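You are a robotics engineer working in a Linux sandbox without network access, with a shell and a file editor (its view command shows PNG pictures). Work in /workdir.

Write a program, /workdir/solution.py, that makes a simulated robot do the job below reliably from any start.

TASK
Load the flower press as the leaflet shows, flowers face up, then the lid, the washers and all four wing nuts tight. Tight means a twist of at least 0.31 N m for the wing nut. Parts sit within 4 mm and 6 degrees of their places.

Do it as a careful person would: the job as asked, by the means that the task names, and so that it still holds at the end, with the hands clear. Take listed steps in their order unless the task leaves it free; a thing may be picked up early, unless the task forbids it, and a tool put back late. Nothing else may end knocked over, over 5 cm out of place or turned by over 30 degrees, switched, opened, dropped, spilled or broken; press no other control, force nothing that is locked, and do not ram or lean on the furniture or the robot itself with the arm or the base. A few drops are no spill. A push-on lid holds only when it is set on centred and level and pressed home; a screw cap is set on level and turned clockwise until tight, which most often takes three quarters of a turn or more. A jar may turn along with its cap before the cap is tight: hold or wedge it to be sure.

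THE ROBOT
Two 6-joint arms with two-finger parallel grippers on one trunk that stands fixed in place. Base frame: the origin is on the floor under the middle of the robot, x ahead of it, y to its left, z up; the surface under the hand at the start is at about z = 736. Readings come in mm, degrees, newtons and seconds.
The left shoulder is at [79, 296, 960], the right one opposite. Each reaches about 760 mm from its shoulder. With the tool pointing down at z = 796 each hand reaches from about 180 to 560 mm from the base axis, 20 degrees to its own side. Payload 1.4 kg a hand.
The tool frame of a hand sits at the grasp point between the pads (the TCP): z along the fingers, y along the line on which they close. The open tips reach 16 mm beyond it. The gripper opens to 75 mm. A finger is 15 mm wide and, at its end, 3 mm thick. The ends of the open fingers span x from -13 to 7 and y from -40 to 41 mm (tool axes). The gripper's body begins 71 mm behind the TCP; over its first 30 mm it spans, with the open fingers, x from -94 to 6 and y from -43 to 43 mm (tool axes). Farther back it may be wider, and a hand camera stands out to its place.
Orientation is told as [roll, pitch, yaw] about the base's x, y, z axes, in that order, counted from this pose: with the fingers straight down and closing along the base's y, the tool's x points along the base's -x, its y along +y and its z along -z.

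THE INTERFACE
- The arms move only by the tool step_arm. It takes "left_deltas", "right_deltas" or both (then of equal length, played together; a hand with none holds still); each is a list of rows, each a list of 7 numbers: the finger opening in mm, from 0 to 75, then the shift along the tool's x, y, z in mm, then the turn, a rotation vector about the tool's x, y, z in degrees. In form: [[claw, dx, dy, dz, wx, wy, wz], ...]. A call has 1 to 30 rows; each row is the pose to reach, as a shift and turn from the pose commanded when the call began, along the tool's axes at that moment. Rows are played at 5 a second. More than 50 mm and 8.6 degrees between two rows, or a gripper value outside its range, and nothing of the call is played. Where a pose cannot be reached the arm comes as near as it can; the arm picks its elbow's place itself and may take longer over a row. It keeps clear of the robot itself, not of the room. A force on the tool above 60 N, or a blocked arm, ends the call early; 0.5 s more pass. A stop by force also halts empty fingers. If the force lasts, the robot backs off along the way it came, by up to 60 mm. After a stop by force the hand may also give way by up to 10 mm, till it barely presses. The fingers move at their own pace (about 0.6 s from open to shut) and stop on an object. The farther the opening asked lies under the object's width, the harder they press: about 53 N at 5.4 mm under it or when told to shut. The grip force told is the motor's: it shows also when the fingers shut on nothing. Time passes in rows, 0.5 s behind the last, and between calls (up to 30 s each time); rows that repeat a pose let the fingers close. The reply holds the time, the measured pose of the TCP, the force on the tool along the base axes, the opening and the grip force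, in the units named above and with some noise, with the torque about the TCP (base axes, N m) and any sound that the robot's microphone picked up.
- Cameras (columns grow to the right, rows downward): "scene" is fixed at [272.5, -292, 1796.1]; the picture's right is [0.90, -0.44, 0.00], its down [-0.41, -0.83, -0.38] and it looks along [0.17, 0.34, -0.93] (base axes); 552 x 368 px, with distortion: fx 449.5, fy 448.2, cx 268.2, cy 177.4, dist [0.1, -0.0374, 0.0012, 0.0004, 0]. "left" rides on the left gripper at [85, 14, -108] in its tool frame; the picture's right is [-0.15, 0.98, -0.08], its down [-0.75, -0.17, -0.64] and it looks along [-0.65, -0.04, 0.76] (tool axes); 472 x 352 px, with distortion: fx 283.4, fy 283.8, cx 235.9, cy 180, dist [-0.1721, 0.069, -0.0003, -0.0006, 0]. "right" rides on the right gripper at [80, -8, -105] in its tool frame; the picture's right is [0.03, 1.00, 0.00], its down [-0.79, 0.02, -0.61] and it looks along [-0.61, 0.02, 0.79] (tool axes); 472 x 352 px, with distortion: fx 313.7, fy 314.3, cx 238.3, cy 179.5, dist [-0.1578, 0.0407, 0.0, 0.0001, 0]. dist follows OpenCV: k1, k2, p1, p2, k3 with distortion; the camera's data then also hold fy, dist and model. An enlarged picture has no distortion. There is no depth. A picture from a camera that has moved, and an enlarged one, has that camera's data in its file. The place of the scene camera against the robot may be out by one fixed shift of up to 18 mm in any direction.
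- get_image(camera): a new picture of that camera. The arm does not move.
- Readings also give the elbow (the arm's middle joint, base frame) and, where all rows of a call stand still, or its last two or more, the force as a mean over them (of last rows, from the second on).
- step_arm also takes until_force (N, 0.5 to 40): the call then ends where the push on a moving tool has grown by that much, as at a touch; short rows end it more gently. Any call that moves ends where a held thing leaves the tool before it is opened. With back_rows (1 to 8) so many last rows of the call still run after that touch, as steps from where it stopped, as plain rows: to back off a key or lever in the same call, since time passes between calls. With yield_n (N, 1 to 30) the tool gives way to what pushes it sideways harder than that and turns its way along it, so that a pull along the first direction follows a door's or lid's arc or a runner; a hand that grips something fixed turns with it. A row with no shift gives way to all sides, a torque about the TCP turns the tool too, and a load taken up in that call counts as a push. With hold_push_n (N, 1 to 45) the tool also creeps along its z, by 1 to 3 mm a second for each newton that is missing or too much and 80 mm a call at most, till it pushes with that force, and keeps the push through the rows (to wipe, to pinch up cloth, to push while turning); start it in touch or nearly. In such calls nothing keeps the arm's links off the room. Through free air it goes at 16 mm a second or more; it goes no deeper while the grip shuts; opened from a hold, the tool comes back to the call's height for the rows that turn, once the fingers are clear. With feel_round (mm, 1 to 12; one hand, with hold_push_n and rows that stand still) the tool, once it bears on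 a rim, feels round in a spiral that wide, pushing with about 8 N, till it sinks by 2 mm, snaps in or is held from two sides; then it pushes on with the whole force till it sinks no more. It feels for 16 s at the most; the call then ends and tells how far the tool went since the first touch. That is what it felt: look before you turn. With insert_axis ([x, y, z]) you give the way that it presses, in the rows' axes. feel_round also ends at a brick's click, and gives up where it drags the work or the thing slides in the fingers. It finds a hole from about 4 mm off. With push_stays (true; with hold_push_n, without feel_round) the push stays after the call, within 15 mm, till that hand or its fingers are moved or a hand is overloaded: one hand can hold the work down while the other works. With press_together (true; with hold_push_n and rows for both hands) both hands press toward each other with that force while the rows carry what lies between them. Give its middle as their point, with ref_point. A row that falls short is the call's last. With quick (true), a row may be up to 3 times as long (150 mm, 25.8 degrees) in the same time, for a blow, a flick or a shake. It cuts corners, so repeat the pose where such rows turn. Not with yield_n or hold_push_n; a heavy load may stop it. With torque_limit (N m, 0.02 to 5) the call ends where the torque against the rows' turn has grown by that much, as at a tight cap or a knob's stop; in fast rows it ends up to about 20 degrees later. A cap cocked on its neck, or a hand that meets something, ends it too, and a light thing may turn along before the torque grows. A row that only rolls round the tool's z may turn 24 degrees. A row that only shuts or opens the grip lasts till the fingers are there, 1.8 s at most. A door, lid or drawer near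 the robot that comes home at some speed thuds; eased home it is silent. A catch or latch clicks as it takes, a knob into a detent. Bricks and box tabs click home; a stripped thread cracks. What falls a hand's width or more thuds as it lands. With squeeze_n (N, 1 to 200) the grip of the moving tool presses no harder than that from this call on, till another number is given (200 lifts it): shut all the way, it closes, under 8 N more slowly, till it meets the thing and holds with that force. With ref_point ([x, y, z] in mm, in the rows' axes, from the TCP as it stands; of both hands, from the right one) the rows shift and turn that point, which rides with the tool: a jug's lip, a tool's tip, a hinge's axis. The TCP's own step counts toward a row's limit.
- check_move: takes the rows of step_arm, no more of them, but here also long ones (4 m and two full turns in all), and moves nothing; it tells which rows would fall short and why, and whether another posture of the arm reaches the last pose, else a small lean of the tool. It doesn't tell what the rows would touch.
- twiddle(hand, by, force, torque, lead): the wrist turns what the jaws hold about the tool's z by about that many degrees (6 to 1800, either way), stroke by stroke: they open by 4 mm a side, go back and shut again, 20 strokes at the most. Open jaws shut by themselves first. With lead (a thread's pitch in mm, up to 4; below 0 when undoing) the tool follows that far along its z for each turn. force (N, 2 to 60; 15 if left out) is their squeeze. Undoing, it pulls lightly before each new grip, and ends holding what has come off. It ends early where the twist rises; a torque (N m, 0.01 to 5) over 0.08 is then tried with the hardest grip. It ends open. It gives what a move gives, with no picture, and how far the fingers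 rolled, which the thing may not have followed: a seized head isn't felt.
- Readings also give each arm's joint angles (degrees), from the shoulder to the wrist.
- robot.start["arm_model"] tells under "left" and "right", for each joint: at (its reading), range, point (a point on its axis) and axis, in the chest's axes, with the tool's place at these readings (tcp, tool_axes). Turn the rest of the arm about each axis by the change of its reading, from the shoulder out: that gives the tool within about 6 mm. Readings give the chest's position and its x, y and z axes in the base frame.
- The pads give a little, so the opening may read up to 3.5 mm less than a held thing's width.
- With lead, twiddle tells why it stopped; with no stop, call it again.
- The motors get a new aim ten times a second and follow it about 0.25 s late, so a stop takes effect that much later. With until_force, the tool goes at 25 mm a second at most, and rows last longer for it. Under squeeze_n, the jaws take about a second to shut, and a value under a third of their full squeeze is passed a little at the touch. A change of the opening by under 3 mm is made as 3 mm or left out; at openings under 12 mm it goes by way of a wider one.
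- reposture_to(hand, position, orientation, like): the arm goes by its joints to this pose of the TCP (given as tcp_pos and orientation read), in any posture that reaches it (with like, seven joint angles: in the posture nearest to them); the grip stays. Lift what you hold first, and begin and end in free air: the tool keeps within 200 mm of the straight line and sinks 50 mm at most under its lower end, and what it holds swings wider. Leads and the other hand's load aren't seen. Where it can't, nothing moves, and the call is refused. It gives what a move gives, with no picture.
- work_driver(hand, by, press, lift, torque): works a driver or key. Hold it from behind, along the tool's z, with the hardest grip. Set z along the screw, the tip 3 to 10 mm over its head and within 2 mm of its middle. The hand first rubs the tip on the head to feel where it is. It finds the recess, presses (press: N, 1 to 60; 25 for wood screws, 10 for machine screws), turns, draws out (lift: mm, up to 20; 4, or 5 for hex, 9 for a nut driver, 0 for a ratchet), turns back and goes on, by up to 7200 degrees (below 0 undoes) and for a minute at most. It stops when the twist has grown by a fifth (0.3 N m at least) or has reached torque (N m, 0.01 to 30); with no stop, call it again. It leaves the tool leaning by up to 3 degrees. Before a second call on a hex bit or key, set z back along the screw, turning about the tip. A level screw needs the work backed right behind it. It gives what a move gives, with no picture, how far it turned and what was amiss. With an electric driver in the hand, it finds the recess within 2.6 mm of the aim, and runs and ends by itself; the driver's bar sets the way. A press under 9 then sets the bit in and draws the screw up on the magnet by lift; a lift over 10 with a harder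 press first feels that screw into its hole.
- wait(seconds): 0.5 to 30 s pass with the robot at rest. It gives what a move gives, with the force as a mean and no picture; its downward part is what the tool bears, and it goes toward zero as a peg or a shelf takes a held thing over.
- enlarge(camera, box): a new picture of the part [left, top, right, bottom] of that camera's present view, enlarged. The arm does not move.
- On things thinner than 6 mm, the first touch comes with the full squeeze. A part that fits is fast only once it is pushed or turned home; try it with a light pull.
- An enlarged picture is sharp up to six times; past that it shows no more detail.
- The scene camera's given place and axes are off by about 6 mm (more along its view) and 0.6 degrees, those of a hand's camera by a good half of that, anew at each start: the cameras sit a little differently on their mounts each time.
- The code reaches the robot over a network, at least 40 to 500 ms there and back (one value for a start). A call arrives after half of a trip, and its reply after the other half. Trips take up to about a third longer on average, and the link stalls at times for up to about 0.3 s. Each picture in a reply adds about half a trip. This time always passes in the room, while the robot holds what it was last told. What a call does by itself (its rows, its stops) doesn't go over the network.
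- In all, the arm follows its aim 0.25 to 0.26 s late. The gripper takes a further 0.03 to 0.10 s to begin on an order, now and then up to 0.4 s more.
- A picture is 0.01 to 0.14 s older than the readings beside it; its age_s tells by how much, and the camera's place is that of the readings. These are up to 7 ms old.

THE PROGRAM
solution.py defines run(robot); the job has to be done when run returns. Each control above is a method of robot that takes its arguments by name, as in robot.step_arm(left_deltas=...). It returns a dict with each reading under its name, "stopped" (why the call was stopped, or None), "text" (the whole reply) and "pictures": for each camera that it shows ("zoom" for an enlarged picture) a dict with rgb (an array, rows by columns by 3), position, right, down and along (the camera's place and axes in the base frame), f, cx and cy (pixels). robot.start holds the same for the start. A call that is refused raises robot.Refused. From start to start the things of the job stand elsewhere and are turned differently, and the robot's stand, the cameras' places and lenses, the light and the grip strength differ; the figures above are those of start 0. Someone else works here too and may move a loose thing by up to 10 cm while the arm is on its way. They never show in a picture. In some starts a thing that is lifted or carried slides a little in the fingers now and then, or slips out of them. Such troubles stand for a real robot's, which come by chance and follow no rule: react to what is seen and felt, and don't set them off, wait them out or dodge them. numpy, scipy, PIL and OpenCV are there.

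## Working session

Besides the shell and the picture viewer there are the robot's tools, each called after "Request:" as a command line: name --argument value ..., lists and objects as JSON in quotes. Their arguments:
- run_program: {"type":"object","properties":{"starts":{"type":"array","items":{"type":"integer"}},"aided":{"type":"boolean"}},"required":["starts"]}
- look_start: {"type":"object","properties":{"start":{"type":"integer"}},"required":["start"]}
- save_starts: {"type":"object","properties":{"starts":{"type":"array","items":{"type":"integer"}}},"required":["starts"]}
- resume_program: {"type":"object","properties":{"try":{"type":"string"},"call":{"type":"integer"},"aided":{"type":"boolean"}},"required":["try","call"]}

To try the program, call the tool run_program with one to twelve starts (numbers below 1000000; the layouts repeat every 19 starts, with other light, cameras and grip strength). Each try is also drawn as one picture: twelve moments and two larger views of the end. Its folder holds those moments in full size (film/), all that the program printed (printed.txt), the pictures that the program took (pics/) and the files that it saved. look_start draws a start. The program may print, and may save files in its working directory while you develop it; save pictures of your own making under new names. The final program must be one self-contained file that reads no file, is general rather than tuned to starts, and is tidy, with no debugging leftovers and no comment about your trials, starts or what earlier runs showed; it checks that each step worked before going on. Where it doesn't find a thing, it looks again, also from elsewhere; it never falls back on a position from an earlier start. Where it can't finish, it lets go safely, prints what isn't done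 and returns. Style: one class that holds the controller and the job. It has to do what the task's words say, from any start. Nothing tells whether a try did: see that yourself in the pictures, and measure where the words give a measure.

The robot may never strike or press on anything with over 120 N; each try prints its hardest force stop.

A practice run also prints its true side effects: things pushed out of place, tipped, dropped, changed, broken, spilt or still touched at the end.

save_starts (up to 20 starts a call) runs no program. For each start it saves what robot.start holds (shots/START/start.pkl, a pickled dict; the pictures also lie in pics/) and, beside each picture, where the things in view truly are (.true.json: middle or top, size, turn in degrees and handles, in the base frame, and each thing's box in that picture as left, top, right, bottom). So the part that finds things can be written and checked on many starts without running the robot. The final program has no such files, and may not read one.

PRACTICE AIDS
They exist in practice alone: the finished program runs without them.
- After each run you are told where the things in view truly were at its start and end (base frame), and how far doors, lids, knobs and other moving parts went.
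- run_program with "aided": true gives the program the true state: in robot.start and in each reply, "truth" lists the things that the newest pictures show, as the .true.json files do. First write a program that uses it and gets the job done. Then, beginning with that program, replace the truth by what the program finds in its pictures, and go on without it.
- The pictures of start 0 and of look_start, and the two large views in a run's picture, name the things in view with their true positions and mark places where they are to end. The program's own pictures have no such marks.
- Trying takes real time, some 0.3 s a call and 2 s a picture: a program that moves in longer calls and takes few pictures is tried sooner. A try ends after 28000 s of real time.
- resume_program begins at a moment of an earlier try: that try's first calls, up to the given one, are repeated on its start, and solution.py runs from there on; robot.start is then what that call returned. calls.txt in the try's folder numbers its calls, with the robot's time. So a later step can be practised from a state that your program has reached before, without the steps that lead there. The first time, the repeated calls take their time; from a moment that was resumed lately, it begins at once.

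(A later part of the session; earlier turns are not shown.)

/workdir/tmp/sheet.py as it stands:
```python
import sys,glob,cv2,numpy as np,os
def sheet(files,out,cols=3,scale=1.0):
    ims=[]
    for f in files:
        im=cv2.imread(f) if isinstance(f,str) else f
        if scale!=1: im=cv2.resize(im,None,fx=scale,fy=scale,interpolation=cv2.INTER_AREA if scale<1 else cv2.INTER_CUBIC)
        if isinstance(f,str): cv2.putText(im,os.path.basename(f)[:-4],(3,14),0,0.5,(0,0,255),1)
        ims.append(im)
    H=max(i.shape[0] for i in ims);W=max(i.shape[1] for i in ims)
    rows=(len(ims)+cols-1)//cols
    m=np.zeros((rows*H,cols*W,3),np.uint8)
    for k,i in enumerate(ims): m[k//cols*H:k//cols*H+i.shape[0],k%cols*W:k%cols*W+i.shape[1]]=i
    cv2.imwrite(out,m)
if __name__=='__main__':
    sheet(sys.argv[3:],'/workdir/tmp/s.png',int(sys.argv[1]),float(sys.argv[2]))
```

```bash
cd /workdir && cat src/85_screw.py src/90_job.py
```

```text
    # ------------------------------------------------------------------ turning the nuts

    STARTED, SNUG = 65.0, 60.3  # height of a nut when set on its stud, and just short of its washer
    WEIGHT = 13.0  # N with which the turning hand holds the press down
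    TIGHT = 0.88  # N m to be read at the end: the reading includes the friction of the wrist and of the washer

    def see_nut(self, arm, nut):
        """Measures a nut's turn, and its height against the stud's tip; tells whether it is on the stud."""
        nut.frame = self.press.frame @ nut.seat
        view, found = self.close_up(arm, nut, 6), []
        for yaw in sorted(range(-90, 90, 15), key=abs):
            nut.frame = self.press.frame @ nut.seat @ pose(spin(yaw))
            found.append((self.fit(nut, [view], [1, 1, 0, 0, 0, 6], 3), nut.frame))
            if found[-1][0] > 0.82:
                break
        support, nut.frame = max(found, key=lambda pair: pair[0])
        if support < 0.68 or not self.looks_right(nut, view):
            print('   no nut %.2f' % support)  # DEV
            return False
        seen, stud = nut.frame, self.make_thing("stud", self.press.frame @ pose(None, nut.seat[:3, 3] * [1, 1, 0]))
        nut.seat = pose(inverse(self.press.frame) @ seen, np.minimum(nut.seat[:3, 3], self.STARTED * self.scale))
        nut.frame = self.press.frame @ nut.seat
        if self.fit(stud, [view], [0.7, 0.7, 0, 0, 0, 0], 1.5) < 0.5:
            print('   no tip')  # DEV
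            return False
        ray = seen[:3, 3] + 9 * UP - view.frame[:3, 3]
        nut.frame = shifted(seen, ray * ((stud.frame - seen)[:2, 3] @ ray[:2]) / (ray[:2] @ ray[:2]))
        seat = inverse(self.press.frame) @ nut.frame
        print('   nut %.2f' % support, seat[:3, 3] / self.scale, '%.1f' % bearing(seat[:, 0]), 'press', self.press.frame[:3, 3], '%.1f' % bearing(self.press.frame[:, 0]), self.n)  # DEV
        if norm(self.STUDS * self.scale - seat[:2, 3]).min() > 3:
            return False
        nut.seat = seat
        return True

    def astride(self, nut, yaw, height=0):
        """The tool's pose with a finger on either side of a nut's hub."""
        return self.aimed(apply(self.press.frame, nut.seat[:3, 3]) + height * UP, yaw, point=(0, 0, 18.5))

    def sweep(self, arm, nut):
        """The yaws from which and to which a hand can turn a nut."""
        def limit(step):
            yaws = bearing(self.press.frame[:3, 3] - arm.shoulder) + step * np.arange(60)
            return next((yaw for yaw in yaws if self.solve(arm, self.astride(nut, yaw + step))[1] < 6), yaws[0])

        return limit(3), limit(-3)

    def wind(self, arm, start, goal, pace):
        """Link angles along a straight move in which the hand turns the way that its wrist allows."""
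        facing = bearing(goal[:3, 3] - arm.shoulder)
        turn = wrap(bearing(-start[:, 0]) - facing) - wrap(bearing(-goal[:, 0]) - facing)
        back = np.r_[(start - goal)[:3, 3], 0, 0, turn]
        shares = np.linspace(1, 0, int(np.abs(back).max() / pace) + 2)[1:]
        return [self.solve(arm, nudged(goal, back * share))[0] for share in shares]

    def bracing(self, arm):
        """The tool's pose with shut fingers beside the end of the press, which then cannot turn along with a nut."""
        frame = self.press.frame @ pose(spin(90 - 90 * arm.side * np.sign(self.press.frame[1, 0])))
        place = apply(frame, np.array([58, -48, 56]) * self.scale - [0, 4.5, 0])
        slant = np.clip(wrap((83 if arm is self.left else -58) - bearing(frame[:, 0])), -45, -3)
        return self.aimed(place, bearing(frame[:, 0]) + slant, -50, point=(7, 0, 16))

    def yielding(self, arm):
        """The way in which a hand's end of the press goes when the press turns along with a nut."""
        return -self.press.frame[:3, 1] * arm.side * np.sign(self.press.frame[1, 0])

    def brace(self, arm):
        goal = self.bracing(arm)
        if norm(gap(goal, self.hand(arm))[:3]) > 15:
            self.travel(arm, shifted(goal, 12 * self.yielding(arm)), 0)
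        if norm(gap(goal, self.hand(arm))[:3]) > 3:
            self.move(arm, goal, step=3)

    def arm_for(self, nut):
        return self.left if nut.seat[0, 3] * self.press.frame[1, 0] > 0 else self.right

    def can_turn(self, nut, braced):
        """Whether the press stands so that a nut can be given half a turn, if need be against the other hand."""
        arm, other = self.arm_for(nut), self.other(self.arm_for(nut))
        crosswise = abs(wrap(bearing(self.press.frame[:, 0]) - 100, 180)) < 23
        if braced and not (crosswise and self.solve(other, self.bracing(other))[1] > 3):
            return False
        return np.subtract(*self.sweep(arm, nut)) > 192

    def hover(self, nut, braced):
        """Winds an open hand back above a nut and looks; returns the arm and the yaws of its next stroke,
        or None if no nut is there."""
        for _ in range(6):
            if not self.can_turn(nut, braced):
                self.shift_press(self.turning_site(), lambda: self.can_turn(nut, braced))
            arm = self.arm_for(nut)
            if braced:
                self.brace(self.other(arm))
            elif not self.other(arm).parked:
                self.park(self.other(arm))
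            most, last = self.sweep(arm, nut)
            wings = most + 15 - (most + 15 - bearing((self.press.frame @ nut.seat)[:, 0])) % 180
            here, above = self.hand(arm), self.astride(nut, min(wings, most), 20)
            if norm(gap(above, here)[:2]) < 75 and lean(here) > 170:
                lifted = shifted(here, UP * (above - here)[2, 3])
                self.drive(arm, self.line(arm, here, lifted, 10) + self.wind(arm, lifted, above, 20), 42)
            else:
                self.cross(arm, above, 42)
                self.anchor(arm)
            if not (self.see_press(arm) and self.see_nut(arm, nut)):
                self.find_press()
                continue
            wings += wrap(bearing(nut.frame[:, 0]) - wings, 180)
            if wings < most + 18 and norm(gap(self.astride(nut, min(wings, most), 20), above)) < 12:
                return arm, min(wings, most), last
        self.fitted = [part for part in self.fitted if part is not nut]
        return None

    def take_hub(self, arm, nut, yaw):
        """Grips a nut across its hub; tells whether the fingers are as far apart as the hub is wide."""
        self.move(arm, self.astride(nut, yaw, 17), self.astride(nut, yaw), step=6)
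        self.settle(arm, self.astride(nut, yaw), (0, 0, 14), within=1.0, angle=2, tries=3)
        self.grip(arm, 0, squeeze_n=200)
        print('  hub', self.opening(arm), '%.0f' % yaw, self.n)  # DEV
        return 11 < self.opening(arm) / self.scale < 15.5

    def turn_to(self, arm, nut, yaw, pace):
        """Turns the gripped nut until the hand is at a yaw; returns the twist that is felt then."""
        self.drive(arm, self.wind(arm, self.hand(arm), self.astride(nut, yaw), pace))
        nut.seat = pose(spin(yaw - bearing(self.press.frame[:, 0])), nut.seat[:3, 3])
        print('   turned %.0f' % yaw, gap(self.astride(nut, yaw), self.hand(arm)), self.opening(arm), self.ft(arm), self.hand(self.other(arm))[:2, 3])  # DEV
        return self.now[arm.name + "_ft_torque"][2]

    def bear(self, arm, weight, twist=0.0):
        """Lets the hand on a nut hold the press down, and take up a twist together with the hand that braces."""
        push, rows = self.yielding(self.other(arm)) * twist / 0.12, {}
        arm.load, self.other(arm).load = np.r_[push - weight * UP, -twist * UP], np.r_[-push, 0, 0, 0]
        for each in self.arms:
            aim = self.chain(each, np.clip(each.q + self.friction(each, each.q)[1], *(each.range + [0.3, -0.3]).T))[0]
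            tools = [nudged(each.aim, gap(aim, each.aim) * share) for share in (0.35, 0.7, 1)]
            rows[each.name + "_deltas"] = [self.row(each, each.claw, tool) for tool in tools]
            each.aim = aim
        self.play(quick=True, **rows)

    def run_down(self, nut):
        """Screws a nut down until it is about to meet its washer."""
        for _ in range(30):
            stroke, twist = self.hover(nut, braced=False), 0.0
            if not stroke or nut.seat[2, 3] < self.SNUG * self.scale:
                return
            arm, first, last = stroke
            if self.take_hub(arm, nut, first):
                self.bear(arm, self.WEIGHT)
                twist = self.turn_to(arm, nut, last, 13)
                self.bear(arm, 0)
            self.grip(arm, 42, 2)
            if twist > 0.22:
                return
        raise RuntimeError("a wing nut does not go down its stud")

    def tighten(self, nut):
        """Turns a nut on in ever shorter steps, until it is down on its washer and its twist counts as tight."""
        peak, stops = 0.0 if nut.stop is None else 0.3, 0
        for _ in range(16):
            stroke = self.hover(nut, braced=True)
            if not stroke:
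                return
            arm, yaw, last = stroke
            if self.take_hub(arm, nut, yaw):
                while yaw > last and peak < self.TIGHT:
                    if not arm.load.any() or peak - 0.2 > -arm.load[5]:
                        self.bear(arm, self.WEIGHT, max(peak - 0.12, 0))
                    yaw = max(last, yaw - np.clip(43 - 70 * peak, 6, 43))
                    peak = max(peak, self.turn_to(arm, nut, yaw, 7))
                    self.tell(arm, nut)  # DEV
                self.bear(arm, 0)
            self.grip(arm, 42, 2)
            if peak >= self.TIGHT:
                nut.tight = nut.seat[2, 3] < (self.SNUG + 0.7 + stops) * self.scale
                peak, stops = 0.3, stops + 1
                if nut.tight or stops > 2:
                    return self.note_stop(arm, nut)
        raise RuntimeError("a wing nut does not get tight")

    def note_stop(self, arm, nut):
        """Notes how far a nut has been turned; its wings trail the fingers by a little at most."""
        self.move(arm, shifted(self.hand(arm), 20 * UP), step=10)
        seen = self.see_press(arm) and self.see_nut(arm, nut)
        fingers = bearing((inverse(self.press.frame) @ self.hand(arm))[:, 0])
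        trail = wrap(bearing(nut.seat[:, 0]) - fingers, 180)
        nut.stop = fingers + (trail if seen and -10 < trail < 32 else 24)
        print('  stop', seen, '%.1f' % trail)  # DEV

    def check_nuts(self):
        """Looks whether the tightened nuts have stayed as they were; one that has not counts as slack again."""
        arm = min(self.arms, key=lambda arm: arm.claw)
        unseen = [nut for nut in self.on_press("nut") if nut.tight]
        for yaw in (0, 90, 45):
            if unseen:
                self.peer(arm, self.middle(self.press) + 20 * UP, 220, yaw, 24)
                if not self.see_press(arm):
                    self.find_press()
                unseen = [nut for nut in unseen if not self.see_nut(arm, nut)]
        for nut in self.on_press("nut"):
            print('  check', nut.tight, nut.tight and '%.1f' % wrap(bearing(nut.seat[:, 0]) - nut.stop, 180), len(unseen))  # DEV
            if nut.tight:
                nut.tight = -25 < wrap(bearing(nut.seat[:, 0]) - nut.stop, 180) < 5
        for nut in unseen:
            nut.tight = False

    # ------------------------------------------------------------------ the job

    def get_to_know(self):
        self.faces = self.read_leaflet()
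        kinds = ["lid", "card", "base", "nut"]
        for rows in ((490,), (330, 560)):
            if len(self.loose("tray")) < 2 or any(map(self.lacks, kinds)):
                self.take_stock(kinds, rows)
        if not self.loose("base") or len(self.loose("tray")) < 2:
            raise RuntimeError("the press and its two trays were not found")
        self.press = self.loose("base")[0]
        self.parts_tray, *_, self.card_tray = sorted(self.loose("tray"), key=lambda tray: tray.frame[1, 3])
        self.tray_home = self.card_tray.frame

    def arrange(self):
        def placed():
            off = gap(site, self.press.frame)
            return norm(off[:2]) < 25 and abs(wrap(off[5], 180)) < 10

        site = self.loading_site()
        print('site', site[:2, 3], bearing(site[:, 0]))  # DEV
        self.shift_tray(self.tray_berth(site))
        for _ in range(3):
            self.shift_press(site, placed)
            self.shift_tray(self.tray_berth(self.press.frame))
            if self.measure_press():
                return
        raise RuntimeError("the press could not be measured")

    def load_cards(self):
        for number, face in enumerate(self.faces):
            if number >= len(self.on_press("card")):
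                self.install("card", (0, 0, self.BOARD + number * self.CARD), face)
        self.shift_tray(self.tray_home)

    def on_press(self, kind):
        return [part for part in self.fitted if part.kind == kind]

    def fill_studs(self, kind, height):
        """Sets a part of a kind on each stud that has none."""
        for stud in self.STUDS:
            if all(norm(part.seat[:2, 3] - stud) > 20 for part in self.on_press(kind)):
                self.install(kind, (*stud, height))

    def close_press(self):
        stack = self.BOARD + len(self.faces) * self.CARD
        if not self.on_press("lid"):  # DEV
          self.install("lid", (0, 0, stack))  # DEV
        # FINAL self.install("lid", (0, 0, stack))
        self.fill_studs("washer", stack + self.LID)

    def slack_nuts(self, axis):
        """The nuts on the press that are not yet tight, the farthest along an axis first."""
        nuts = [nut for nut in self.on_press("nut") if not nut.tight]
        return sorted(nuts, key=lambda nut: -(self.press.frame @ nut.seat)[axis, 3])

    def fasten(self):
        """Sets the nuts on, runs them all down and then tightens them, until all four have stayed tight."""
        for _ in range(7):
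            self.fill_studs("nut", self.STARTED)
            for nut in self.slack_nuts(0):
                if nut.stop is None:
                    self.run_down(nut)
                    self.mark("run_down")  # DEV
            for nut in self.slack_nuts(1):
                self.tighten(nut)
                self.mark("tighten")  # DEV
            self.check_nuts()
            if sum(nut.tight for nut in self.on_press("nut")) == len(self.STUDS):
                return
        raise RuntimeError("a wing nut does not stay tight")

    def withdraw(self):
        """Sets down what is still held and takes both hands clear."""
        for arm in sorted(self.arms, key=lambda arm: (arm.held is not None, -lean(self.hand(arm)))):
            if arm.held:
                self.put_down(arm, arm.held.taken_at)
            elif arm.claw == 0 and self.opening(arm) > 1.2:
                self.let_go(arm)
            self.park(arm)

    def do_job(self):
        steps = [(self.calibrate, "measuring the arms"), (self.get_to_know, "finding the parts"),
                 (self.arrange, "bringing the work within reach"), (self.load_cards, "stacking the cards"),
                 (self.close_press, "putting on the lid and the washers"), (self.fasten, "tightening the wing nuts")]
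        try:
            while steps:
                steps[0][0]()
                steps.pop(0)
            print("The press is loaded and its four wing nuts are tight.")
        except (RuntimeError, ValueError, self.robot.Refused) as trouble:
            print(f"Stopped because {trouble}. Not done: {', '.join(name for _, name in steps)}.")
        with suppress(self.robot.Refused):
            self.withdraw()


def run(robot):
    FlowerPress(robot).do_job()
```

```bash
cd /workdir && cat dev/harness.py; cat tmp/pv.py; cat tmp/ev.py
```

```text
import sys,pickle,os,time,glob,traceback
from fp import *
np.set_printoptions(precision=2,suppress=True,linewidth=200)
T0=time.time()
class Dev(FlowerPress):
    budget=600; marked=0; between=1100
    def __init__(s,robot,resume=None):
        global T0; T0=time.time()
        if resume:
            s.__dict__.update(pickle.load(open('/workdir/runs/'+resume,'rb'))); s.robot=robot; upgrade(s)
            if 'left_tcp_pos' in robot.start: s.now=robot.start
            for a in s.arms: a.load=np.zeros(6)+a.load*(np.ndim(a.load)>0)
        else:
            super().__init__(robot); s.n=0; s.truth0=robot.start.get('truth'); s.key='%.0f_%.0f_%.0f'%tuple(s.scene_pose[:3,3])
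        s.vfile=open('views.pkl','ab')
    def call(s,control,**kw):
        if time.time()-T0>Dev.budget or (Dev.budget<1e9 and time.time()-max(T0,Dev.marked)>Dev.between) or (Dev.budget<1e9 and os.path.exists('/workdir/STOP')): Dev.budget=1e9; raise KeyError('dev budget')
        s.n+=1
        r=super().call(control,**kw)
        if r.get('truth'): s.truth=r['truth']
        if control not in('enlarge','get_image'):
            odd=[l for l in r['text'].split('\n') if not l.startswith(('stops so far','time_s','left_','right_','chest','left joints','right joints'))]
            if odd: print('  [%d %s]'%(s.n,control),odd)
        return r
    def look(s,*a,**k):
        v=super().look(*a,**k); v.n=s.n; v.truth=getattr(s,'truth',None)
        d=dict(v.__dict__); d.pop('rgb'); pickle.dump(d,s.vfile); s.vfile.flush(); return v
    def mark(s,name):
        s.call('wait',seconds=0.5); Dev.marked=time.time()
        pickle.dump({k:v for k,v in s.__dict__.items() if k not in('robot','vfile')},open(f'ck_{s.n}.pkl','wb')); print('CK',name,s.n,'t=%.0f real=%.0f'%(s.now['time_s'],time.time()-T0))
    def calibrate(s):
        f=f'/workdir/cache/{s.key}.pkl'
        if os.path.exists(f):
            d=pickle.load(open(f,'rb')); s.table=d['table']; s.table_tone=d['tone']
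            for a in s.arms: a.offset,a.foot,a.mount=d[a.name]; s.anchor(a); s.park(a)
        else:
            super().calibrate()
            d=dict(table=s.table,tone=s.table_tone,**{a.name:(a.offset,a.foot,a.mount) for a in s.arms})
            pickle.dump(d,open(s.key+'.cal','wb'))
            try: pickle.dump(d,open(f,'wb'))
            except OSError: pass
    def job(s,first=0,last=6):
        try:
            for f in [s.calibrate,s.get_to_know,s.arrange,s.load_cards,s.close_press,s.fasten][first:last]: f(); s.mark('STEP '+f.__name__)
            s.withdraw(); print('SUCCESS')
        except Exception: traceback.print_exc(file=sys.stdout); s.mark('fail')
    faults=()
    def lower_onto_studs(s,arm,part):
        for f in s.faults:
            if f[0]==part.kind and f[1]==len(s.on_press(part.kind)):
                s.faults=[g for g in s.faults if g is not f]; print('FAULT',f)
                end=s.over_seat(part,s.STUD_TOP*s.scale+10); here=s.hand(arm)
                goal=nudged(here,gap(end,here)*f[2]) if f[2]<1 else end
                goal=nudged(goal,np.r_[s.press.frame[:3,:3]@[f[3],f[4],0],0,0,f[5]])
                s.travel(arm,goal if f[2]==1 else s.raised(arm,goal))
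                s.grip(arm,max(20,s.opening(arm)+10)); s.grip(arm,0,6); part.frame=s.hand(arm)@part.grip
                return False
        return super().lower_onto_studs(arm,part)
    def see(s):
        s.call('get_image',camera='scene'); T=list(s.truth)
        for c in('left','right'):
            s.call('get_image',camera=c); T+=[t for t in s.truth if not any(t['name']==u['name'] and norm(np.array(t['centre'])-u['centre'])<3 for u in T)]
        s.truth=T
    def tp(s,name,near=None):
        s.see(); t=s.true(name,near,True)[0]; print('   T',t['name'],t['centre'],t['yaw'],t['tilt']); return np.array(t['centre']),t['yaw']
    def tell(s,arm,nut):
        if not s.truth0: return
        s.look(arm); p=apply(s.press.frame,nut.seat[:3,3])
        print('      T',[(t['centre'],t['yaw']) for t in s.true('lid',None,True)[:1]+s.true('nut',p,True)[:1]],arm.load[5])
    def ft(s,a): return np.r_[s.now.get(a.name+'_mean force',s.now[a.name+'_force']),s.now[a.name+'_ft_torque']]
    def true(s,name,near=None,fresh=False):
        T=[t for t in (s.truth if fresh else s.truth0) if name in t['name'] and ('tray' in name or 'tray' not in t['name'])]
        if near is not None: T.sort(key=lambda t:norm(np.array(t['centre'][:2])-near[:2]))
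        return T
def views(run):
    out={}; f=open(f'/workdir/runs/{run}/views.pkl','rb'); pics=sorted(glob.glob(f'/workdir/runs/{run}/pics/*zoom.png'),key=lambda p:int(os.path.basename(p).split('_')[0]))
    while True:
        try: d=pickle.load(f)
        except EOFError:
            for v,p in zip(list(out.values())[::-1],pics[::-1]): v.file=p
            return out
        out[d['n']]=LazyView(run=run,**d)
class LazyView(Record):
    def __getattr__(s,k):
        if k!='rgb': raise AttributeError(k)
        s.rgb=cv2.imread(s.file)[...,::-1].copy(); return s.rgb
def offline(run,ck=None):
    f=f'/workdir/runs/{run}/ck_{ck}.pkl' if ck else min(glob.glob(f'/workdir/runs/{run}/ck_*.pkl'),key=lambda f:int(f.split('_')[-1][:-4]))
    s=Dev.__new__(Dev); s.__dict__.update(pickle.load(open(f,'rb')))
    for a in s.arms: a.load=np.zeros(6)
    upgrade(s); return s
def upgrade(s):
    for t in s.things+s.fitted: t.__dict__.setdefault('askew',False); t.__dict__.setdefault('stop',None)
    if not hasattr(s,'parts_tray'): s.parts_tray=min(s.loose('tray'),key=lambda t:t.frame[1,3],default=None)
def grid(v,frame,half,pitch,step):
    "picture on the xy plane of frame; rows x, columns y, grid lines every step"
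    n=[int(2*h/pitch) for h in half]
    im=np.ascontiguousarray(FlowerPress.rectify(v,frame@pose(None,[-half[0],-half[1],0]),n,pitch)[...,::-1]); o=im.copy()
    for a in np.arange(-(max(half)//step),max(half)//step+1)*step:
        r,c=int(round((a+half[0])/pitch)),int(round((a+half[1])/pitch))
        cv2.line(o,(0,r),(n[1],r),(255,255,0)); cv2.line(o,(c,0),(c,n[0]),(255,255,0))
        for i in(im,o): cv2.putText(i,'%g'%a,(0,r),0,0.35,(0,0,255)); cv2.putText(i,'%g'%a,(c,10),0,0.35,(0,0,255))
    return cv2.addWeighted(im,.7,o,.3,0)
def overlay(s,v,things,z=1):
    im=cv2.resize(np.ascontiguousarray(v.rgb[...,::-1]),None,fx=z,fy=z)
    for t in things:
        for p in s.project(v,s.outline(t,v)[0]): cv2.circle(im,tuple((((p+.5)*z-.5)*16).astype(int)),8,(0,255,0),-1,cv2.LINE_AA,4)
    return im
def label(im,t):
    cv2.putText(im,t,(2,12),0,.45,(0,0,255)); return im
def from_truth(s,t):
    n=t['name']; kind='base' if 'base' in n else 'lid' if 'lid' in n else 'washer' if 'washer' in n else 'nut' if 'nut' in n else 'card'
    return s.make_thing(kind,pose(spin(t['yaw']),np.array(t['centre'])-UP*t['size'][2]/2),n.split()[0] if kind=='card' else None)
"""pv.py RUN kind lo hi [cols scale] | RUN kind n1,n2,...  contact sheet of views with nearest truth of kind"""
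import sys; sys.path.insert(0,'/workdir/dev'); sys.path.insert(0,'/workdir/tmp')
from harness import *
from sheet import sheet
run,kind=sys.argv[1:3]; V=views(run); a=sys.argv[3:]
if ',' in a[0]: ns=[int(n) for n in a[0].split(',') if n]; a=a[1:]
else: ns=[n for n in V if int(a[0])<=n<=int(a[1])]; a=a[2:]
cols,sc=(int(a[0]),float(a[1])) if a else (5,0.62)
ims=[]
for n in ns[:25]:
    v=V[n]; im=cv2.resize(np.ascontiguousarray(v.rgb[...,::-1]),None,fx=sc,fy=sc,interpolation=cv2.INTER_AREA)
    T=[t for t in v.truth or [] if kind in t['name'] and 'tray' not in t['name']]
    T.sort(key=lambda t:norm(FlowerPress.project(v,t['centre'])-[236,176]))
    txt='%d %s '%(n,v.name[0])+(' '.join('%d'%c for c in T[0]['centre'])+' y%d t%d'%(T[0]['yaw'],T[0]['tilt']) if T else '')
    cv2.rectangle(im,(0,0),(300,15),(255,255,255),-1); ims.append(label(im,txt))
sheet(ims,'/workdir/tmp/s.png',cols); print(len(ns))
"""ev.py RUN from_regex to_regex : compact events"""
import sys,re
def ev(run,a,b,maxl=14):
    on=False; out=[]; line=''
    for l in open(f'/workdir/runs/{run}/log.txt'):
        if not on: on=re.search(a,l); continue
        B=[x.split() for x in re.findall(r'\[([-\d. e+]*?)\]',l)]; w=l.split()
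        if l.startswith('grasp'):
            out.append(line); m=re.search(r"\('(\w)\w+', \[(.*)\], (.*?), '(.*)'",l)
            line=' %s %s %s'%(w[1][:4],','.join('%.0f'%float(x) for x in B[0]),(m[1]+m[2].replace(' ','')+' c'+m[4]) if m else 'None')
        elif l.startswith('   spot'): line+=' s%s/%s'%(w[2][1:],w[3][1:]) if w[1]!='base' else ' B'+w[3][1:]
        elif l.startswith('   settled'): line+='.' if max(abs(float(x)) for x in B[0][:3])<2.5 else '!'
        elif l.startswith('  seized'): line+=' GRIP'+w[1]
        elif l.startswith('   held'): line+=' h'+w[1][1:] if float(w[1])<0.7 or w[2]!='1' else ''
        elif l.startswith('  gate'): line+=' g'+w[1]
        elif l.startswith('   support'): line+=' sup'+w[1]
        elif l.startswith('  sits'): line+=' SITS'+w[1][0]
        elif l.startswith('  berth'): line+=' berth'+w[1]
        elif l.startswith('   stirred'): line+=' stir'
        elif l.startswith('draw'): line+=' DRAW'+w[1]
        elif l.startswith('   no '): line+=' '+l.strip()
        elif l.startswith('   nut'): line+=' nut'+B[0][2]
        elif l.startswith('  ['): line+=' '+l.strip()[:90]
        elif l.startswith('CK'): line+=' CK '+' '.join(w[1:3])
        if re.search(b,l): break
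    out.append(line); out=[o for o in out if o]
    print('==',run,len(out)); print('\n'.join(o[:230] for o in out[:maxl]))
if __name__=='__main__':
    for r in sys.argv[4:]: ev(r,sys.argv[1],sys.argv[2],int(sys.argv[3]))
```

```bash
cd /workdir && python3 tmp/g6.py runs/034_* 2>&1 | cut -c1-220 | head -50; grep -n "^CK" runs/034_start41/log.txt | tail -12
```

```text
== 034_start38 1642 1727(1.16) 1810(1.05) 1909(1.14) 1959(1.03)
  2043 1948:0 1966:0
  0
  2141 1903:0 1966:0
  2113 1798:0 1966:-1
== 034_start39 1712 1793(1.06) 1864(0.95) 1934(1.32) 1977(1.2)
  2576 1967:0 1984:-1
  2625 1784:0 1984:-1
  2647 1925:0 1984:-1
  2653 1877:0 1984:-2
== 034_start40 1674 1747(1.31) 1797(1.35) 1852(0.92) 1896(0.99) 1952(0.9) 1979(1.15) 2007(1.2) 2034(1.08)
  2353 1955:0 2041:-1
  2213 1872:0 2041:-1
  2384 1791:0 2041:-1
  2371 1846:0 2041:-1
== 034_start43 1495 1572(0.93) 1628(1.05) 1693(0.88) 1737(1.09)
  2463 1564:0 1747:-1
  2380 1728:0 1747:0
  2470 1615:0 1747:0
  0
== 034_start46 1641 1719(1.2) 1779(1.02) 1856(1.14) 1904(1.25)
  2762 1893:0 1914:-1
  2750 1713:0 1914:0
  0
  2814 1773:0 1914:-1
== 034_start47 1872 1957(1.) 2035(0.88) 2098(1.03) 2146(1.06)
  2764 2138:0 2153:0
  2807 1951:0 2153:-1
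  2771 2089:0 2153:-1
  2856 2034:0 2153:0
== 034_start48 1769 1856(1.06) 1930(1.07) 2009(0.96) 2052(1.06)
  2170 2043:0 2062:0
  2314 1847:0 1902:-3 2062:-3
  2340 2003:0 2062:0
  2286 1924:0 2062:-1
== 034_start50 1651 1723(1.19) 1775(1.2) 1830(1.42) 1868(1.08) 1920(1.24) 1943(1.09)
  2215 1862:0 1950:-1
  2370 1712:0 1742:-3 1746:-6 1756:-11 1758:-14 1760:-18 1765:-22 1767:-25 1773:-31 1800:-34 1802:-38 1809:-44 1816:-48 1907:-27 1909:-5 1911:-1 1950:-2
  2341 1818:0 1950:-1
  0 1307:0 1782:-46 1810:-75 1818:-83 1947:-43 1949:-43
10:CK STEP calibrate 92 t=137 real=217
25:CK STEP get_to_know 176 t=284 real=422
53:CK STEP arrange 273 t=466 real=613
110:CK spacer 399 t=657 real=913
133:CK daisy 457 t=724 real=1008
156:CK spacer 508 t=785 real=1095
178:CK fern 561 t=847 real=1193
200:CK spacer 612 t=906 real=1276
247:CK pansy 714 t=1004 real=1477
2110:CK fail 1192 t=2242 real=3017
```

```bash
cd /workdir && sed -n 53,135p runs/034_start41/log.txt | cut -c1-200
```

```text
CK STEP arrange 273 t=466 real=613
grasp card [389.99 416.14 758.4 ] ('left', [(0, 0, -4.5), 0, -13, 5, 0], 68, '1.1')
   spot card 0.67 0.90 [389.46 412.65 758.63] 102 0
   settled [-0.12  0.06 -0.15  0.07  0.13  0.06] [-21.36  33.07 113.18  35.3   97.29  84.3 ]
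   settled [-0.43 -0.04 -0.31  0.07  0.13 -0.04] [-21.36  33.07 113.18  35.3   97.29  84.3 ]
  seized 47.5 [-0.11 -0.17  0.32 -0.07 -0.13 -0.17]
   held 0.92 1 [-0.11 -0.05  0.23 -0.14  0.11  0.05] 47.5
FAULT ('card', 0, 1, 0, 3, 0)
   support 0.47
  sits False [ 0.64 -0.89 -0.05  0.08  0.47 -0.59]
   support 0.43
  sits False [-0.21 -0.48  0.01  0.1   0.58 -0.9 ]
   support 0.43
  sits False [ 0.6  -0.76 -0.13  0.57 -0.03 -3.04]
   spot card 0.40 0.62 [344.33   0.75 762.99] -132 0
   askew 0.54 0.74 [343.56  -0.06 782.45] 50 26
   askew 0.48 0.83 [346.87  -2.69 782.74] 50 40
   askew 0.48 0.64 [351.14   7.92 775.44] 51 29
   askew 0.46 0.59 [342.88  -4.59 776.16] -131 43
   askew 0.46 0.63 [341.82  -5.83 775.19] -134 36
   askew 0.44 0.66 [332.81 -15.67 784.03] 49 36
   askew 0.44 0.57 [328.37 -19.68 771.81] 52 30
   askew 0.43 0.61 [315.89  -2.26 781.43] -124 5
   askew 0.43 0.49 [330.34 -19.2  764.52] -132 36
   askew 0.42 0.66 [331.89 -18.05 781.16] 50 35
   askew 0.42 0.59 [315.56  -1.63 785.31] 55 17
   askew 0.42 0.80 [345.41  -1.49 783.88] 50 36
grasp card [463.47 430.04 758.49] ('left', [(0, 0, -4.5), 0, -13, 5, 0], 68, '1.1')
   spot card 0.80 0.89 [463.87 427.34 758.9 ] 101 0
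   settled [-0.06 -0.27 -0.04  0.33  0.04  0.07] [-19.69  46.26  89.    46.51  97.    84.79]
   settled [-0.5   0.37 -0.13  0.33  0.04  0.06] [-19.69  46.26  89.    46.51  97.    84.79]
  seized 47.5 [-0.   -0.52  0.16 -0.33 -0.04 -0.1 ]
   held 0.89 1 [ 1.34 -0.06 -0.35 -0.02 -0.66  0.01] 47.5
   held 0.93 1 [-1.48  0.13  1.94  0.12  2.26 -0.05] 47.5
   bring 72.8 [-0.25  0.1  -0.37 -0.13  0.38 -0.08] 330
   held 0.93 1 [-0.02  0.03 -0.02  0.04  0.07 -0.  ] 47.5
   off [ 0.03  0.72 -0.4  -0.22  0.39 -0.08]
   bring 69.3 [-0.21  0.52 -0.36 -0.34  0.54  0.02] 338
   bring 61.8 [0.84 1.02 0.29 0.07 0.   0.15] 339
   held 0.94 1 [ 0.    0.   -0.09 -0.09 -0.43  0.05] 47.5
  gate -8.8 -9.0 [-2.3   0.13 43.06 -0.13  0.49 -0.19] [-2.1   1.9  -0.2   0.03 -0.03  0.03] 342
   bring 46.2 [ 1.62  0.91 -5.78 -0.13 -0.08 -0.29] 354
   bring 42.7 [ 1.51  1.08 -8.69 -0.16 -0.06 -0.26] 361
   bring 35.2 [  1.67   0.93 -14.17  -0.2   -0.12  -0.26] 363
   held 0.89 11 [ 0.17 -0.06  0.64  1.09  7.15 -0.22] 47.5
  gate 12.6 -9.0 [-1.64  0.99 30.6   1.32 -7.25  0.37] [-2.7   2.7   4.5   0.05  0.    0.07] 366
   bring 48.2 [ 1.82  0.83 -0.83 -5.57  1.72 -0.35] 367
   bring 46.2 [-0.07 -0.04  0.62 -0.53  0.27  0.06] 376
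   held 0.91 11 [ 0.48 -0.01  0.92  0.53 10.59 -0.08] 47.5
   off [-0.14  0.37  1.57 -9.53  5.88 -0.11]
   bring 42.7 [ 1.3  -1.2   3.32 -0.82 -0.65  0.02] 386
   bring 35.2 [-0.44  0.28 -0.91 -0.16  0.1   0.03] 387
   held 0.79 3 [ 4.8   0.11 -1.47 -0.31  3.06  0.68] 47.5
  gate -5.1 -9.0 [ 5.38 -1.22 17.2  -0.55 -3.26 -0.43] [ 0.7  -1.   -0.2   0.03 -0.02  0.01] 390
   bring 22.9 [-1.54 -0.68 -6.13 -0.33  0.11 -0.1 ] 393
   support 0.66
  sits True [ 1.68  1.26  1.03 -1.14  2.69  1.07]
CK spacer 399 t=657 real=913
grasp card [321.5  260.22 758.35] ('left', [(0, 0, -0.4), 0, -13, 5, 0], 68, '6.8')
   spot card 0.75 0.96 [322.13 256.   758.8 ] -80 0
   settled [ 1.51 -0.39  1.39 -0.02 -0.29  0.05] [ 13.2   20.01 134.28  26.58  87.29 -63.62]
   settled [ 0.3  -0.28  0.25  0.04 -0.04  0.01] [ 13.19  19.83 134.31  26.5   87.3  -63.59]
  seized 47.5 [-0.02  0.64 -0.33 -0.05  0.03 -0.1 ]
   held 0.92 1 [ 1.27 -0.02 -0.21 -0.08 -0.94  0.03] 47.5
   held 0.96 1 [-1.48  0.1   0.48 -0.08  0.57 -0.01] 47.5
   bring 72.8 [-0.14  0.    0.26 -0.14  0.26 -0.16] 427
   held 0.96 1 [ 0.    0.02 -0.03 -0.04  0.01 -0.03] 47.5
   off [-0.58 -0.22  0.49 -0.13  0.29 -0.2 ]
   bring 69.3 [ 0.18 -0.33  0.18 -0.13  0.18 -0.09] 433
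   bring 61.8 [-0.65  0.39  0.34 -0.19 -0.03 -0.05] 434
   held 0.96 1 [-0.   -0.    0.03 -0.01  0.07  0.01] 47.5
  gate -9.3 -9.0 [-0.69 -0.53 39.01  0.12 -0.21  0.04] [ 1.1  -2.4  -0.3  -0.02  0.    0.01] 437
   bring 46.2 [-0.39  0.34  0.18 -0.12  0.29 -0.04] 441
   bring 42.7 [ 0.09 -0.03 -0.03 -0.28  0.08 -0.05] 446
   bring 35.2 [-0.39  0.76 -1.31 -0.04  0.19  0.  ] 447
   held 0.96 1 [ 0.01  0.02  0.03  0.15 -0.03  0.03] 47.5
  gate -7.7 -9.0 [-0.65 -0.74 14.16  0.01 -0.11 -0.05] [-1.9   1.2   0.    0.   -0.04  0.01] 450
   bring 26.8 [-0.2   1.16 -0.62  0.1   0.11  0.05] 451
   support 0.93
  sits True [ 0.6  -1.03  2.91  0.57 -0.57 -0.04]
CK daisy 457 t=724 real=1008
grasp card [540.26 435.3  757.94] ('left', [(0, 0, -0.4), 0, -13, 5, 0], 68, '7.7')
   spot card 0.76 0.89 [538.14 434.24 759.14] 91 0
```

```bash
cd /workdir && for s in 40 50; do echo == $s; grep -n "check\|stop \|^CK tighten" runs/034_start$s/log.txt | cut -c1-100; done; cat tmp/g6.py
```

```text
== 40
687:  stop True 11.7
688:CK tighten 1747 t=2613 real=4216
720:  stop True 21.9
721:CK tighten 1797 t=2676 real=4519
758:  stop True 18.9
759:CK tighten 1852 t=2758 real=4825
785:  stop True 19.2
786:CK tighten 1896 t=2816 real=5016
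791:  check True 49.1 0
792:  check True 2.0 0
793:  check True 0.8 0
794:  check True 1.3 0
817:  stop True 10.1
818:CK tighten 1952 t=2901 real=5230
823:  check True 9.8 0
824:  check True 1.8 0
825:  check True 0.7 0
826:  check True 1.7 0
834:  stop True 11.1
835:CK tighten 1979 t=2941 real=5350
840:  check True 9.8 0
841:  check True 1.2 0
842:  check True 0.6 0
843:  check True 1.7 0
851:  stop True 11.3
852:CK tighten 2007 t=2983 real=5459
857:  check True 9.3 0
858:  check True 0.8 0
859:  check True 0.6 0
860:  check True 1.7 0
869:  stop True 22.4
870:CK tighten 2034 t=3024 real=5552
875:  check True -0.4 0
876:  check True 0.7 0
877:  check True 0.5 0
878:  check True 1.8 0
== 50
669:  stop True 20.6
670:CK tighten 1723 t=2527 real=4034
707:  stop True 24.9
708:CK tighten 1775 t=2591 real=4370
738:  stop True 22.0
739:CK tighten 1830 t=2669 real=4705
760:  stop True 20.5
761:CK tighten 1868 t=2720 real=4829
766:  check True 0.0 0
767:  check True 48.4 0
768:  check True 0.1 0
769:  check True 38.6 0
790:  stop True 20.7
791:CK tighten 1920 t=2806 real=5006
804:  stop True 20.7
805:CK tighten 1943 t=2833 real=5111
810:  check True -0.3 0
811:  check True -0.2 0
812:  check True -0.5 0
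813:  check True -0.6 0
"""true turn of each nut, short of its greatest, from the first tightening on"""
import sys,re; sys.path.insert(0,'/workdir/dev')
from harness import *
for run in sys.argv[1:]:
    run=run.replace('runs/',''); V=views(run); marks=[]; sets=[]; rd=0
    for l in open(f'runs/{run}/log.txt'):
        if l.startswith('   turned'): tw=l.split(']')[1].split()[-1]
        if l.startswith('CK tighten'): marks.append('%s(%s)'%(l.split()[2],tw))
        if l.startswith('CK nut'): sets.append(int(l.split()[2]))
        if l.startswith('CK run_down') and not marks: rd=int(l.split()[2])
    if not marks: continue
    print('==',run,rd,*marks)
    for stud in FlowerPress.STUDS:
        ys=[]
        for k in V:
            L=[t for t in V[k].truth if 'lid' in t['name'] and 'tray' not in t['name']] if k>=sets[0]-3 else []
            if L:
                F=pose(spin(L[0]['yaw']),L[0]['centre'])
                T=[t for t in V[k].truth if 'nut' in t['name'] and 'tray' not in t['name'] and norm((t['centre']-apply(F,[*stud,0]))[:2])<12 and t['centre'][2]<F[2,3]+12.5]
                if T: ys.append((k,T[0]['yaw']-bearing(F[:,0])))
        ks=np.array([k for k,y in ys]); d=np.diff([y for k,y in ys]); tot=np.r_[0,np.cumsum((-d+110)%360-110)]
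        out=[]; last=1e9
        for k,t in zip(ks,tot-tot.max()):
            if k>=ks[tot.argmax()] and abs(t-last)>2 or k==ks[-1]: out.append('%d:%d'%(k,t)); last=t
        print('  %d'%tot.max(),*out)
```

```bash
cd /workdir && python3 tmp/pv.py 034_start41 spacer 290 316 4 0.8
```

```text
11
```

View /workdir/tmp/s.png

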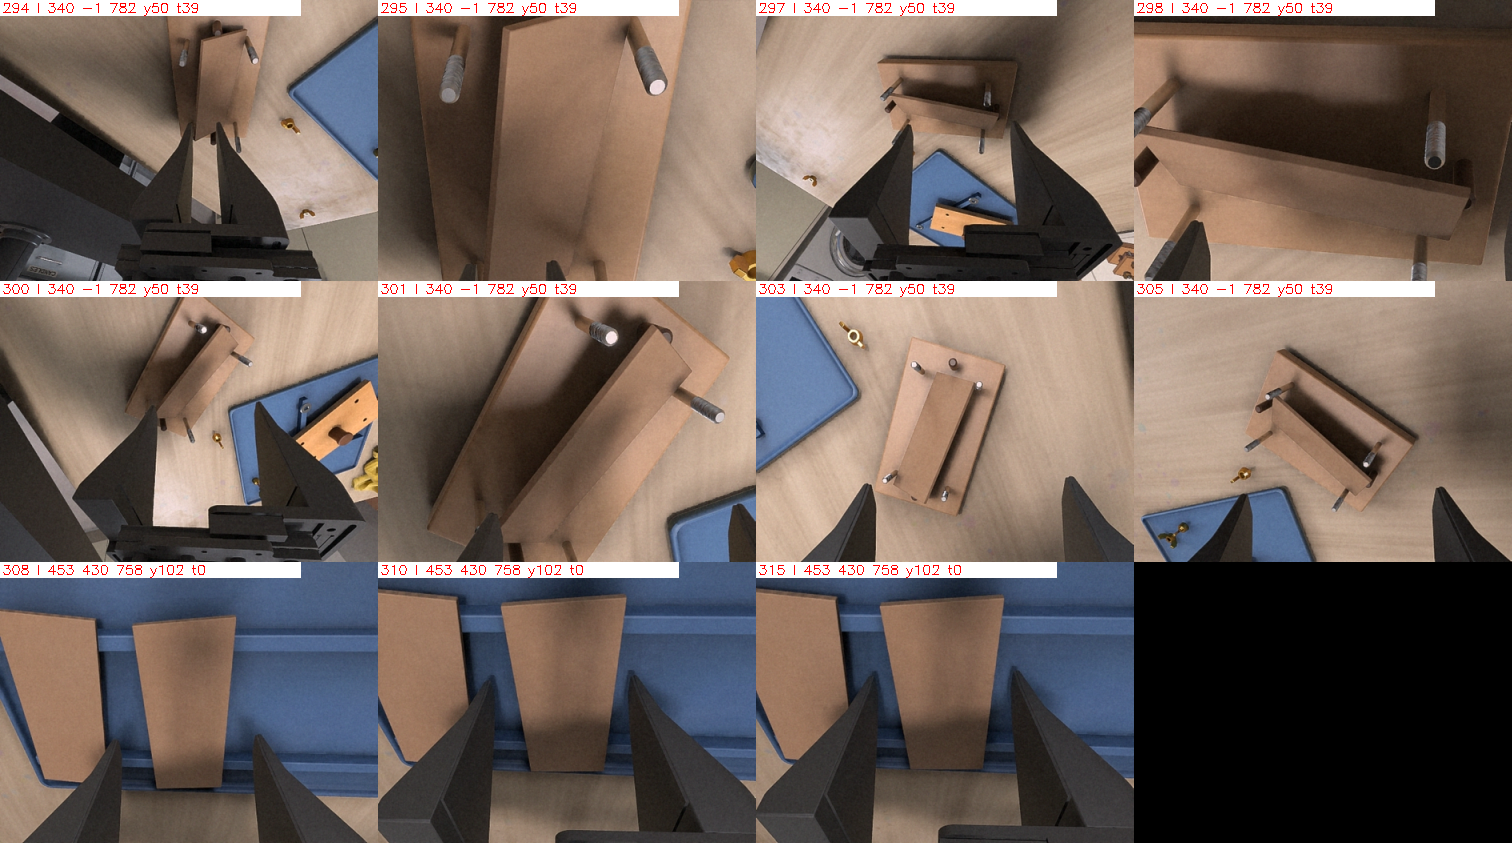

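```bash
cd /workdir && for s in 44 51 55; do echo == $s; awk '/^FAULT/{p=1} p' runs/034_start$s/log.txt | grep -v "askew 0.[0-3]\|askew 0.4. 0.[0-6]" | cut -c1-170 | head -32; done
```

```text
== 44
FAULT ('card', 1, 1, 0, 65, 0)
   spot card 0.43 0.78 [294.37  23.94 744.89] -124 0
grasp card [294.37  23.94 744.89] None
   spot card 0.40 0.72 [295.82  26.61 744.85] -124 0
   askew 0.78 0.96 [293.94  25.42 755.28] -124 23
   askew 0.75 0.96 [293.95  25.43 755.29] -124 23
   askew 0.72 0.96 [293.94  25.42 755.29] 56 23
   askew 0.60 0.96 [293.92  25.43 755.27] -124 22
   askew 0.55 0.55 [292.41  24.74 765.25] 58 16
   askew 0.53 0.55 [289.75  25.12 779.59] 56 24
   askew 0.52 0.75 [300.7   35.37 755.2 ] -124 22
   askew 0.45 0.70 [287.86  16.52 755.48] -124 22
   askew 0.43 0.96 [293.96  25.42 755.25] -124 23
grasp card [293.94  25.42 755.29] None
   spot card 0.40 0.72 [295.61  26.05 744.81] -124 0
grasp card [295.61  26.05 744.81] None
   spot card 0.41 0.73 [295.72  25.42 744.76] -124 0
   spot card 0.39 0.62 [345.27 429.55 758.31] 176 0
   spot card 0.30 0.47 [343.41 413.3  758.28] 178 0
   spot card 0.28 0.45 [345.74 449.69 758.24] 176 0
   spot card 0.27 0.55 [344.78 406.69 758.3 ] -95 0
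   spot card 0.24 0.49 [323.52 430.22 758.3 ] 176 0
   spot card 0.23 0.52 [343.46 406.94 758.33] 176 0
   spot card 0.45 0.62 [342.19 428.03 758.29] 176 0
   spot card 0.25 0.46 [343.79 421.7  758.38] 169 0
   spot card 0.21 0.45 [342.63 433.94 758.34] 168 0
   spot card 0.20 0.50 [362.29 424.46 758.3 ] 179 0
   spot card 0.19 0.51 [330.39 428.4  758.39] 176 0
   spot card 0.18 0.41 [343.07 431.19 758.32] -177 0
   spot card 0.44 0.62 [296.64 225.68 757.98] 86 0
   spot card 0.28 0.51 [299.23 227.01 758.13] 91 0
   spot card 0.19 0.35 [278.54 227.13 758.33] 0 0
== 51
FAULT ('card', 5, 1, 0, 25, 5)
  [549 step_arm] ['stopped in row 20 (left hand): the held thing left the tool; the commanded pose is now the measured one']
   spot card 0.25 0.52 [363.64 216.58 754.86] -148 0
   spot card 0.22 0.38 [337.1  255.85 754.93] -144 0
   spot card 0.20 0.40 [348.61 245.99 754.96] -58 0
   spot card 0.15 0.37 [348.07 263.63 754.9 ] -143 0
   spot card 0.15 0.33 [325.68 253.26 754.93] 173 0
   spot card 0.15 0.47 [372.55 223.82 754.82] -149 0
   spot card 0.29 0.44 [327.68 247.66 754.91] -147 0
   spot card 0.23 0.39 [348.17 259.81 754.98] -147 0
   spot card 0.18 0.38 [335.09 254.01 754.94] -144 0
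   spot card 0.18 0.40 [350.11 246.02 754.95] -58 0
   spot card 0.17 0.30 [325.29 262.77 754.93] 176 0
   spot card 0.17 0.33 [326.01 253.   754.95] 173 0
   spot base 0.40 0.88 [328.51  27.08 773.97] 59 0
   spot card 0.64 0.79 [339.97 202.66 754.67] 32 0
   spot card 0.55 0.70 [341.47 200.86 741.65] 32 0
   spot card 0.32 0.50 [322.06 188.5  741.6 ] 32 0
   spot card 0.30 0.48 [324.3  191.7  754.78] 32 0
   spot card 0.27 0.52 [364.52 217.54 754.9 ] 32 0
   spot card 0.19 0.34 [319.11 215.93 754.94] -7 0
   spot card 0.65 0.69 [344.98 198.33 741.67] 32 0
   spot card 0.63 0.79 [339.18 201.12 754.69] 32 0
   spot card 0.38 0.57 [351.72 208.61 754.84] 32 0
   spot card 0.26 0.56 [356.16 205.82 741.67] 32 0
   spot card 0.25 0.48 [321.36 182.76 741.6 ] 32 0
   spot card 0.23 0.48 [322.93 190.61 754.75] 32 0
   askew 0.69 0.96 [339.58 200.39 752.65] 34 6
   askew 0.67 0.96 [339.59 200.39 752.65] -146 6
   askew 0.67 0.96 [339.59 200.4  752.66] 34 6
   askew 0.66 0.96 [339.58 200.39 752.65] -146 6
   askew 0.56 0.96 [339.59 200.4  752.66] -146 6
== 55
FAULT ('card', 5, 1, 0, 25, 5)
   spot card 0.27 0.39 [446.25 264.63 765.51] -11 0
   spot card 0.27 0.37 [469.61 264.41 765.5 ] -11 0
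   spot card 0.24 0.37 [429.35 289.02 765.55] -10 0
   spot card 0.23 0.36 [469.04 281.71 765.53] -11 0
   spot card 0.23 0.37 [452.8  284.54 765.5 ] -11 0
   spot card 0.16 0.20 [428.45 265.52 765.56] 162 0
   spot card 0.30 0.39 [429.52 273.66 765.49] -11 0
   spot card 0.30 0.39 [446.33 270.54 765.52] -11 0
   spot card 0.29 0.37 [460.67 267.5  765.46] -11 0
   spot card 0.25 0.37 [435.9  295.29 765.5 ] -10 0
   spot card 0.24 0.37 [460.53 290.72 765.5 ] -11 0
   spot card 0.22 0.37 [475.72 264.09 765.51] -11 0
   spot base 0.27 0.66 [341.85  -7.18 784.63] 55 0
   spot card 0.18 0.39 [144.27 221.36 752.05] 89 0
   spot card 0.18 0.25 [146.75 262.31 751.98] 89 0
   spot card 0.28 0.25 [150.01 221.36 752.03] 89 0
   spot card 0.26 0.39 [150.63 247.54 751.99] 89 0
   spot card 0.24 0.21 [130.54 260.02 752.  ] 89 0
   spot card 0.21 0.22 [130.12 220.43 752.01] 89 0
   spot card 0.20 0.21 [130.26 240.93 752.01] 89 0
   spot card 0.17 0.39 [151.58 261.5  752.05] 89 0
   spot card 0.55 0.73 [350.44 361.98 766.  ] 169 0
   spot card 0.42 0.64 [378.67 358.39 765.98] 169 0
   spot card 0.26 0.49 [337.21 366.12 765.63] 167 0
   spot card 0.25 0.36 [350.95 366.6  765.56] 161 0
   spot card 0.23 0.43 [341.9  372.74 765.58] 170 0
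   spot card 0.22 0.34 [339.03 366.01 765.55] 177 0
   spot card 0.47 0.73 [349.79 360.26 766.03] 169 0
   spot card 0.37 0.63 [365.36 358.75 765.99] 169 0
   spot card 0.37 0.62 [382.65 354.   765.96] 169 0
   spot card 0.31 0.61 [333.33 365.15 765.96] 169 0
```

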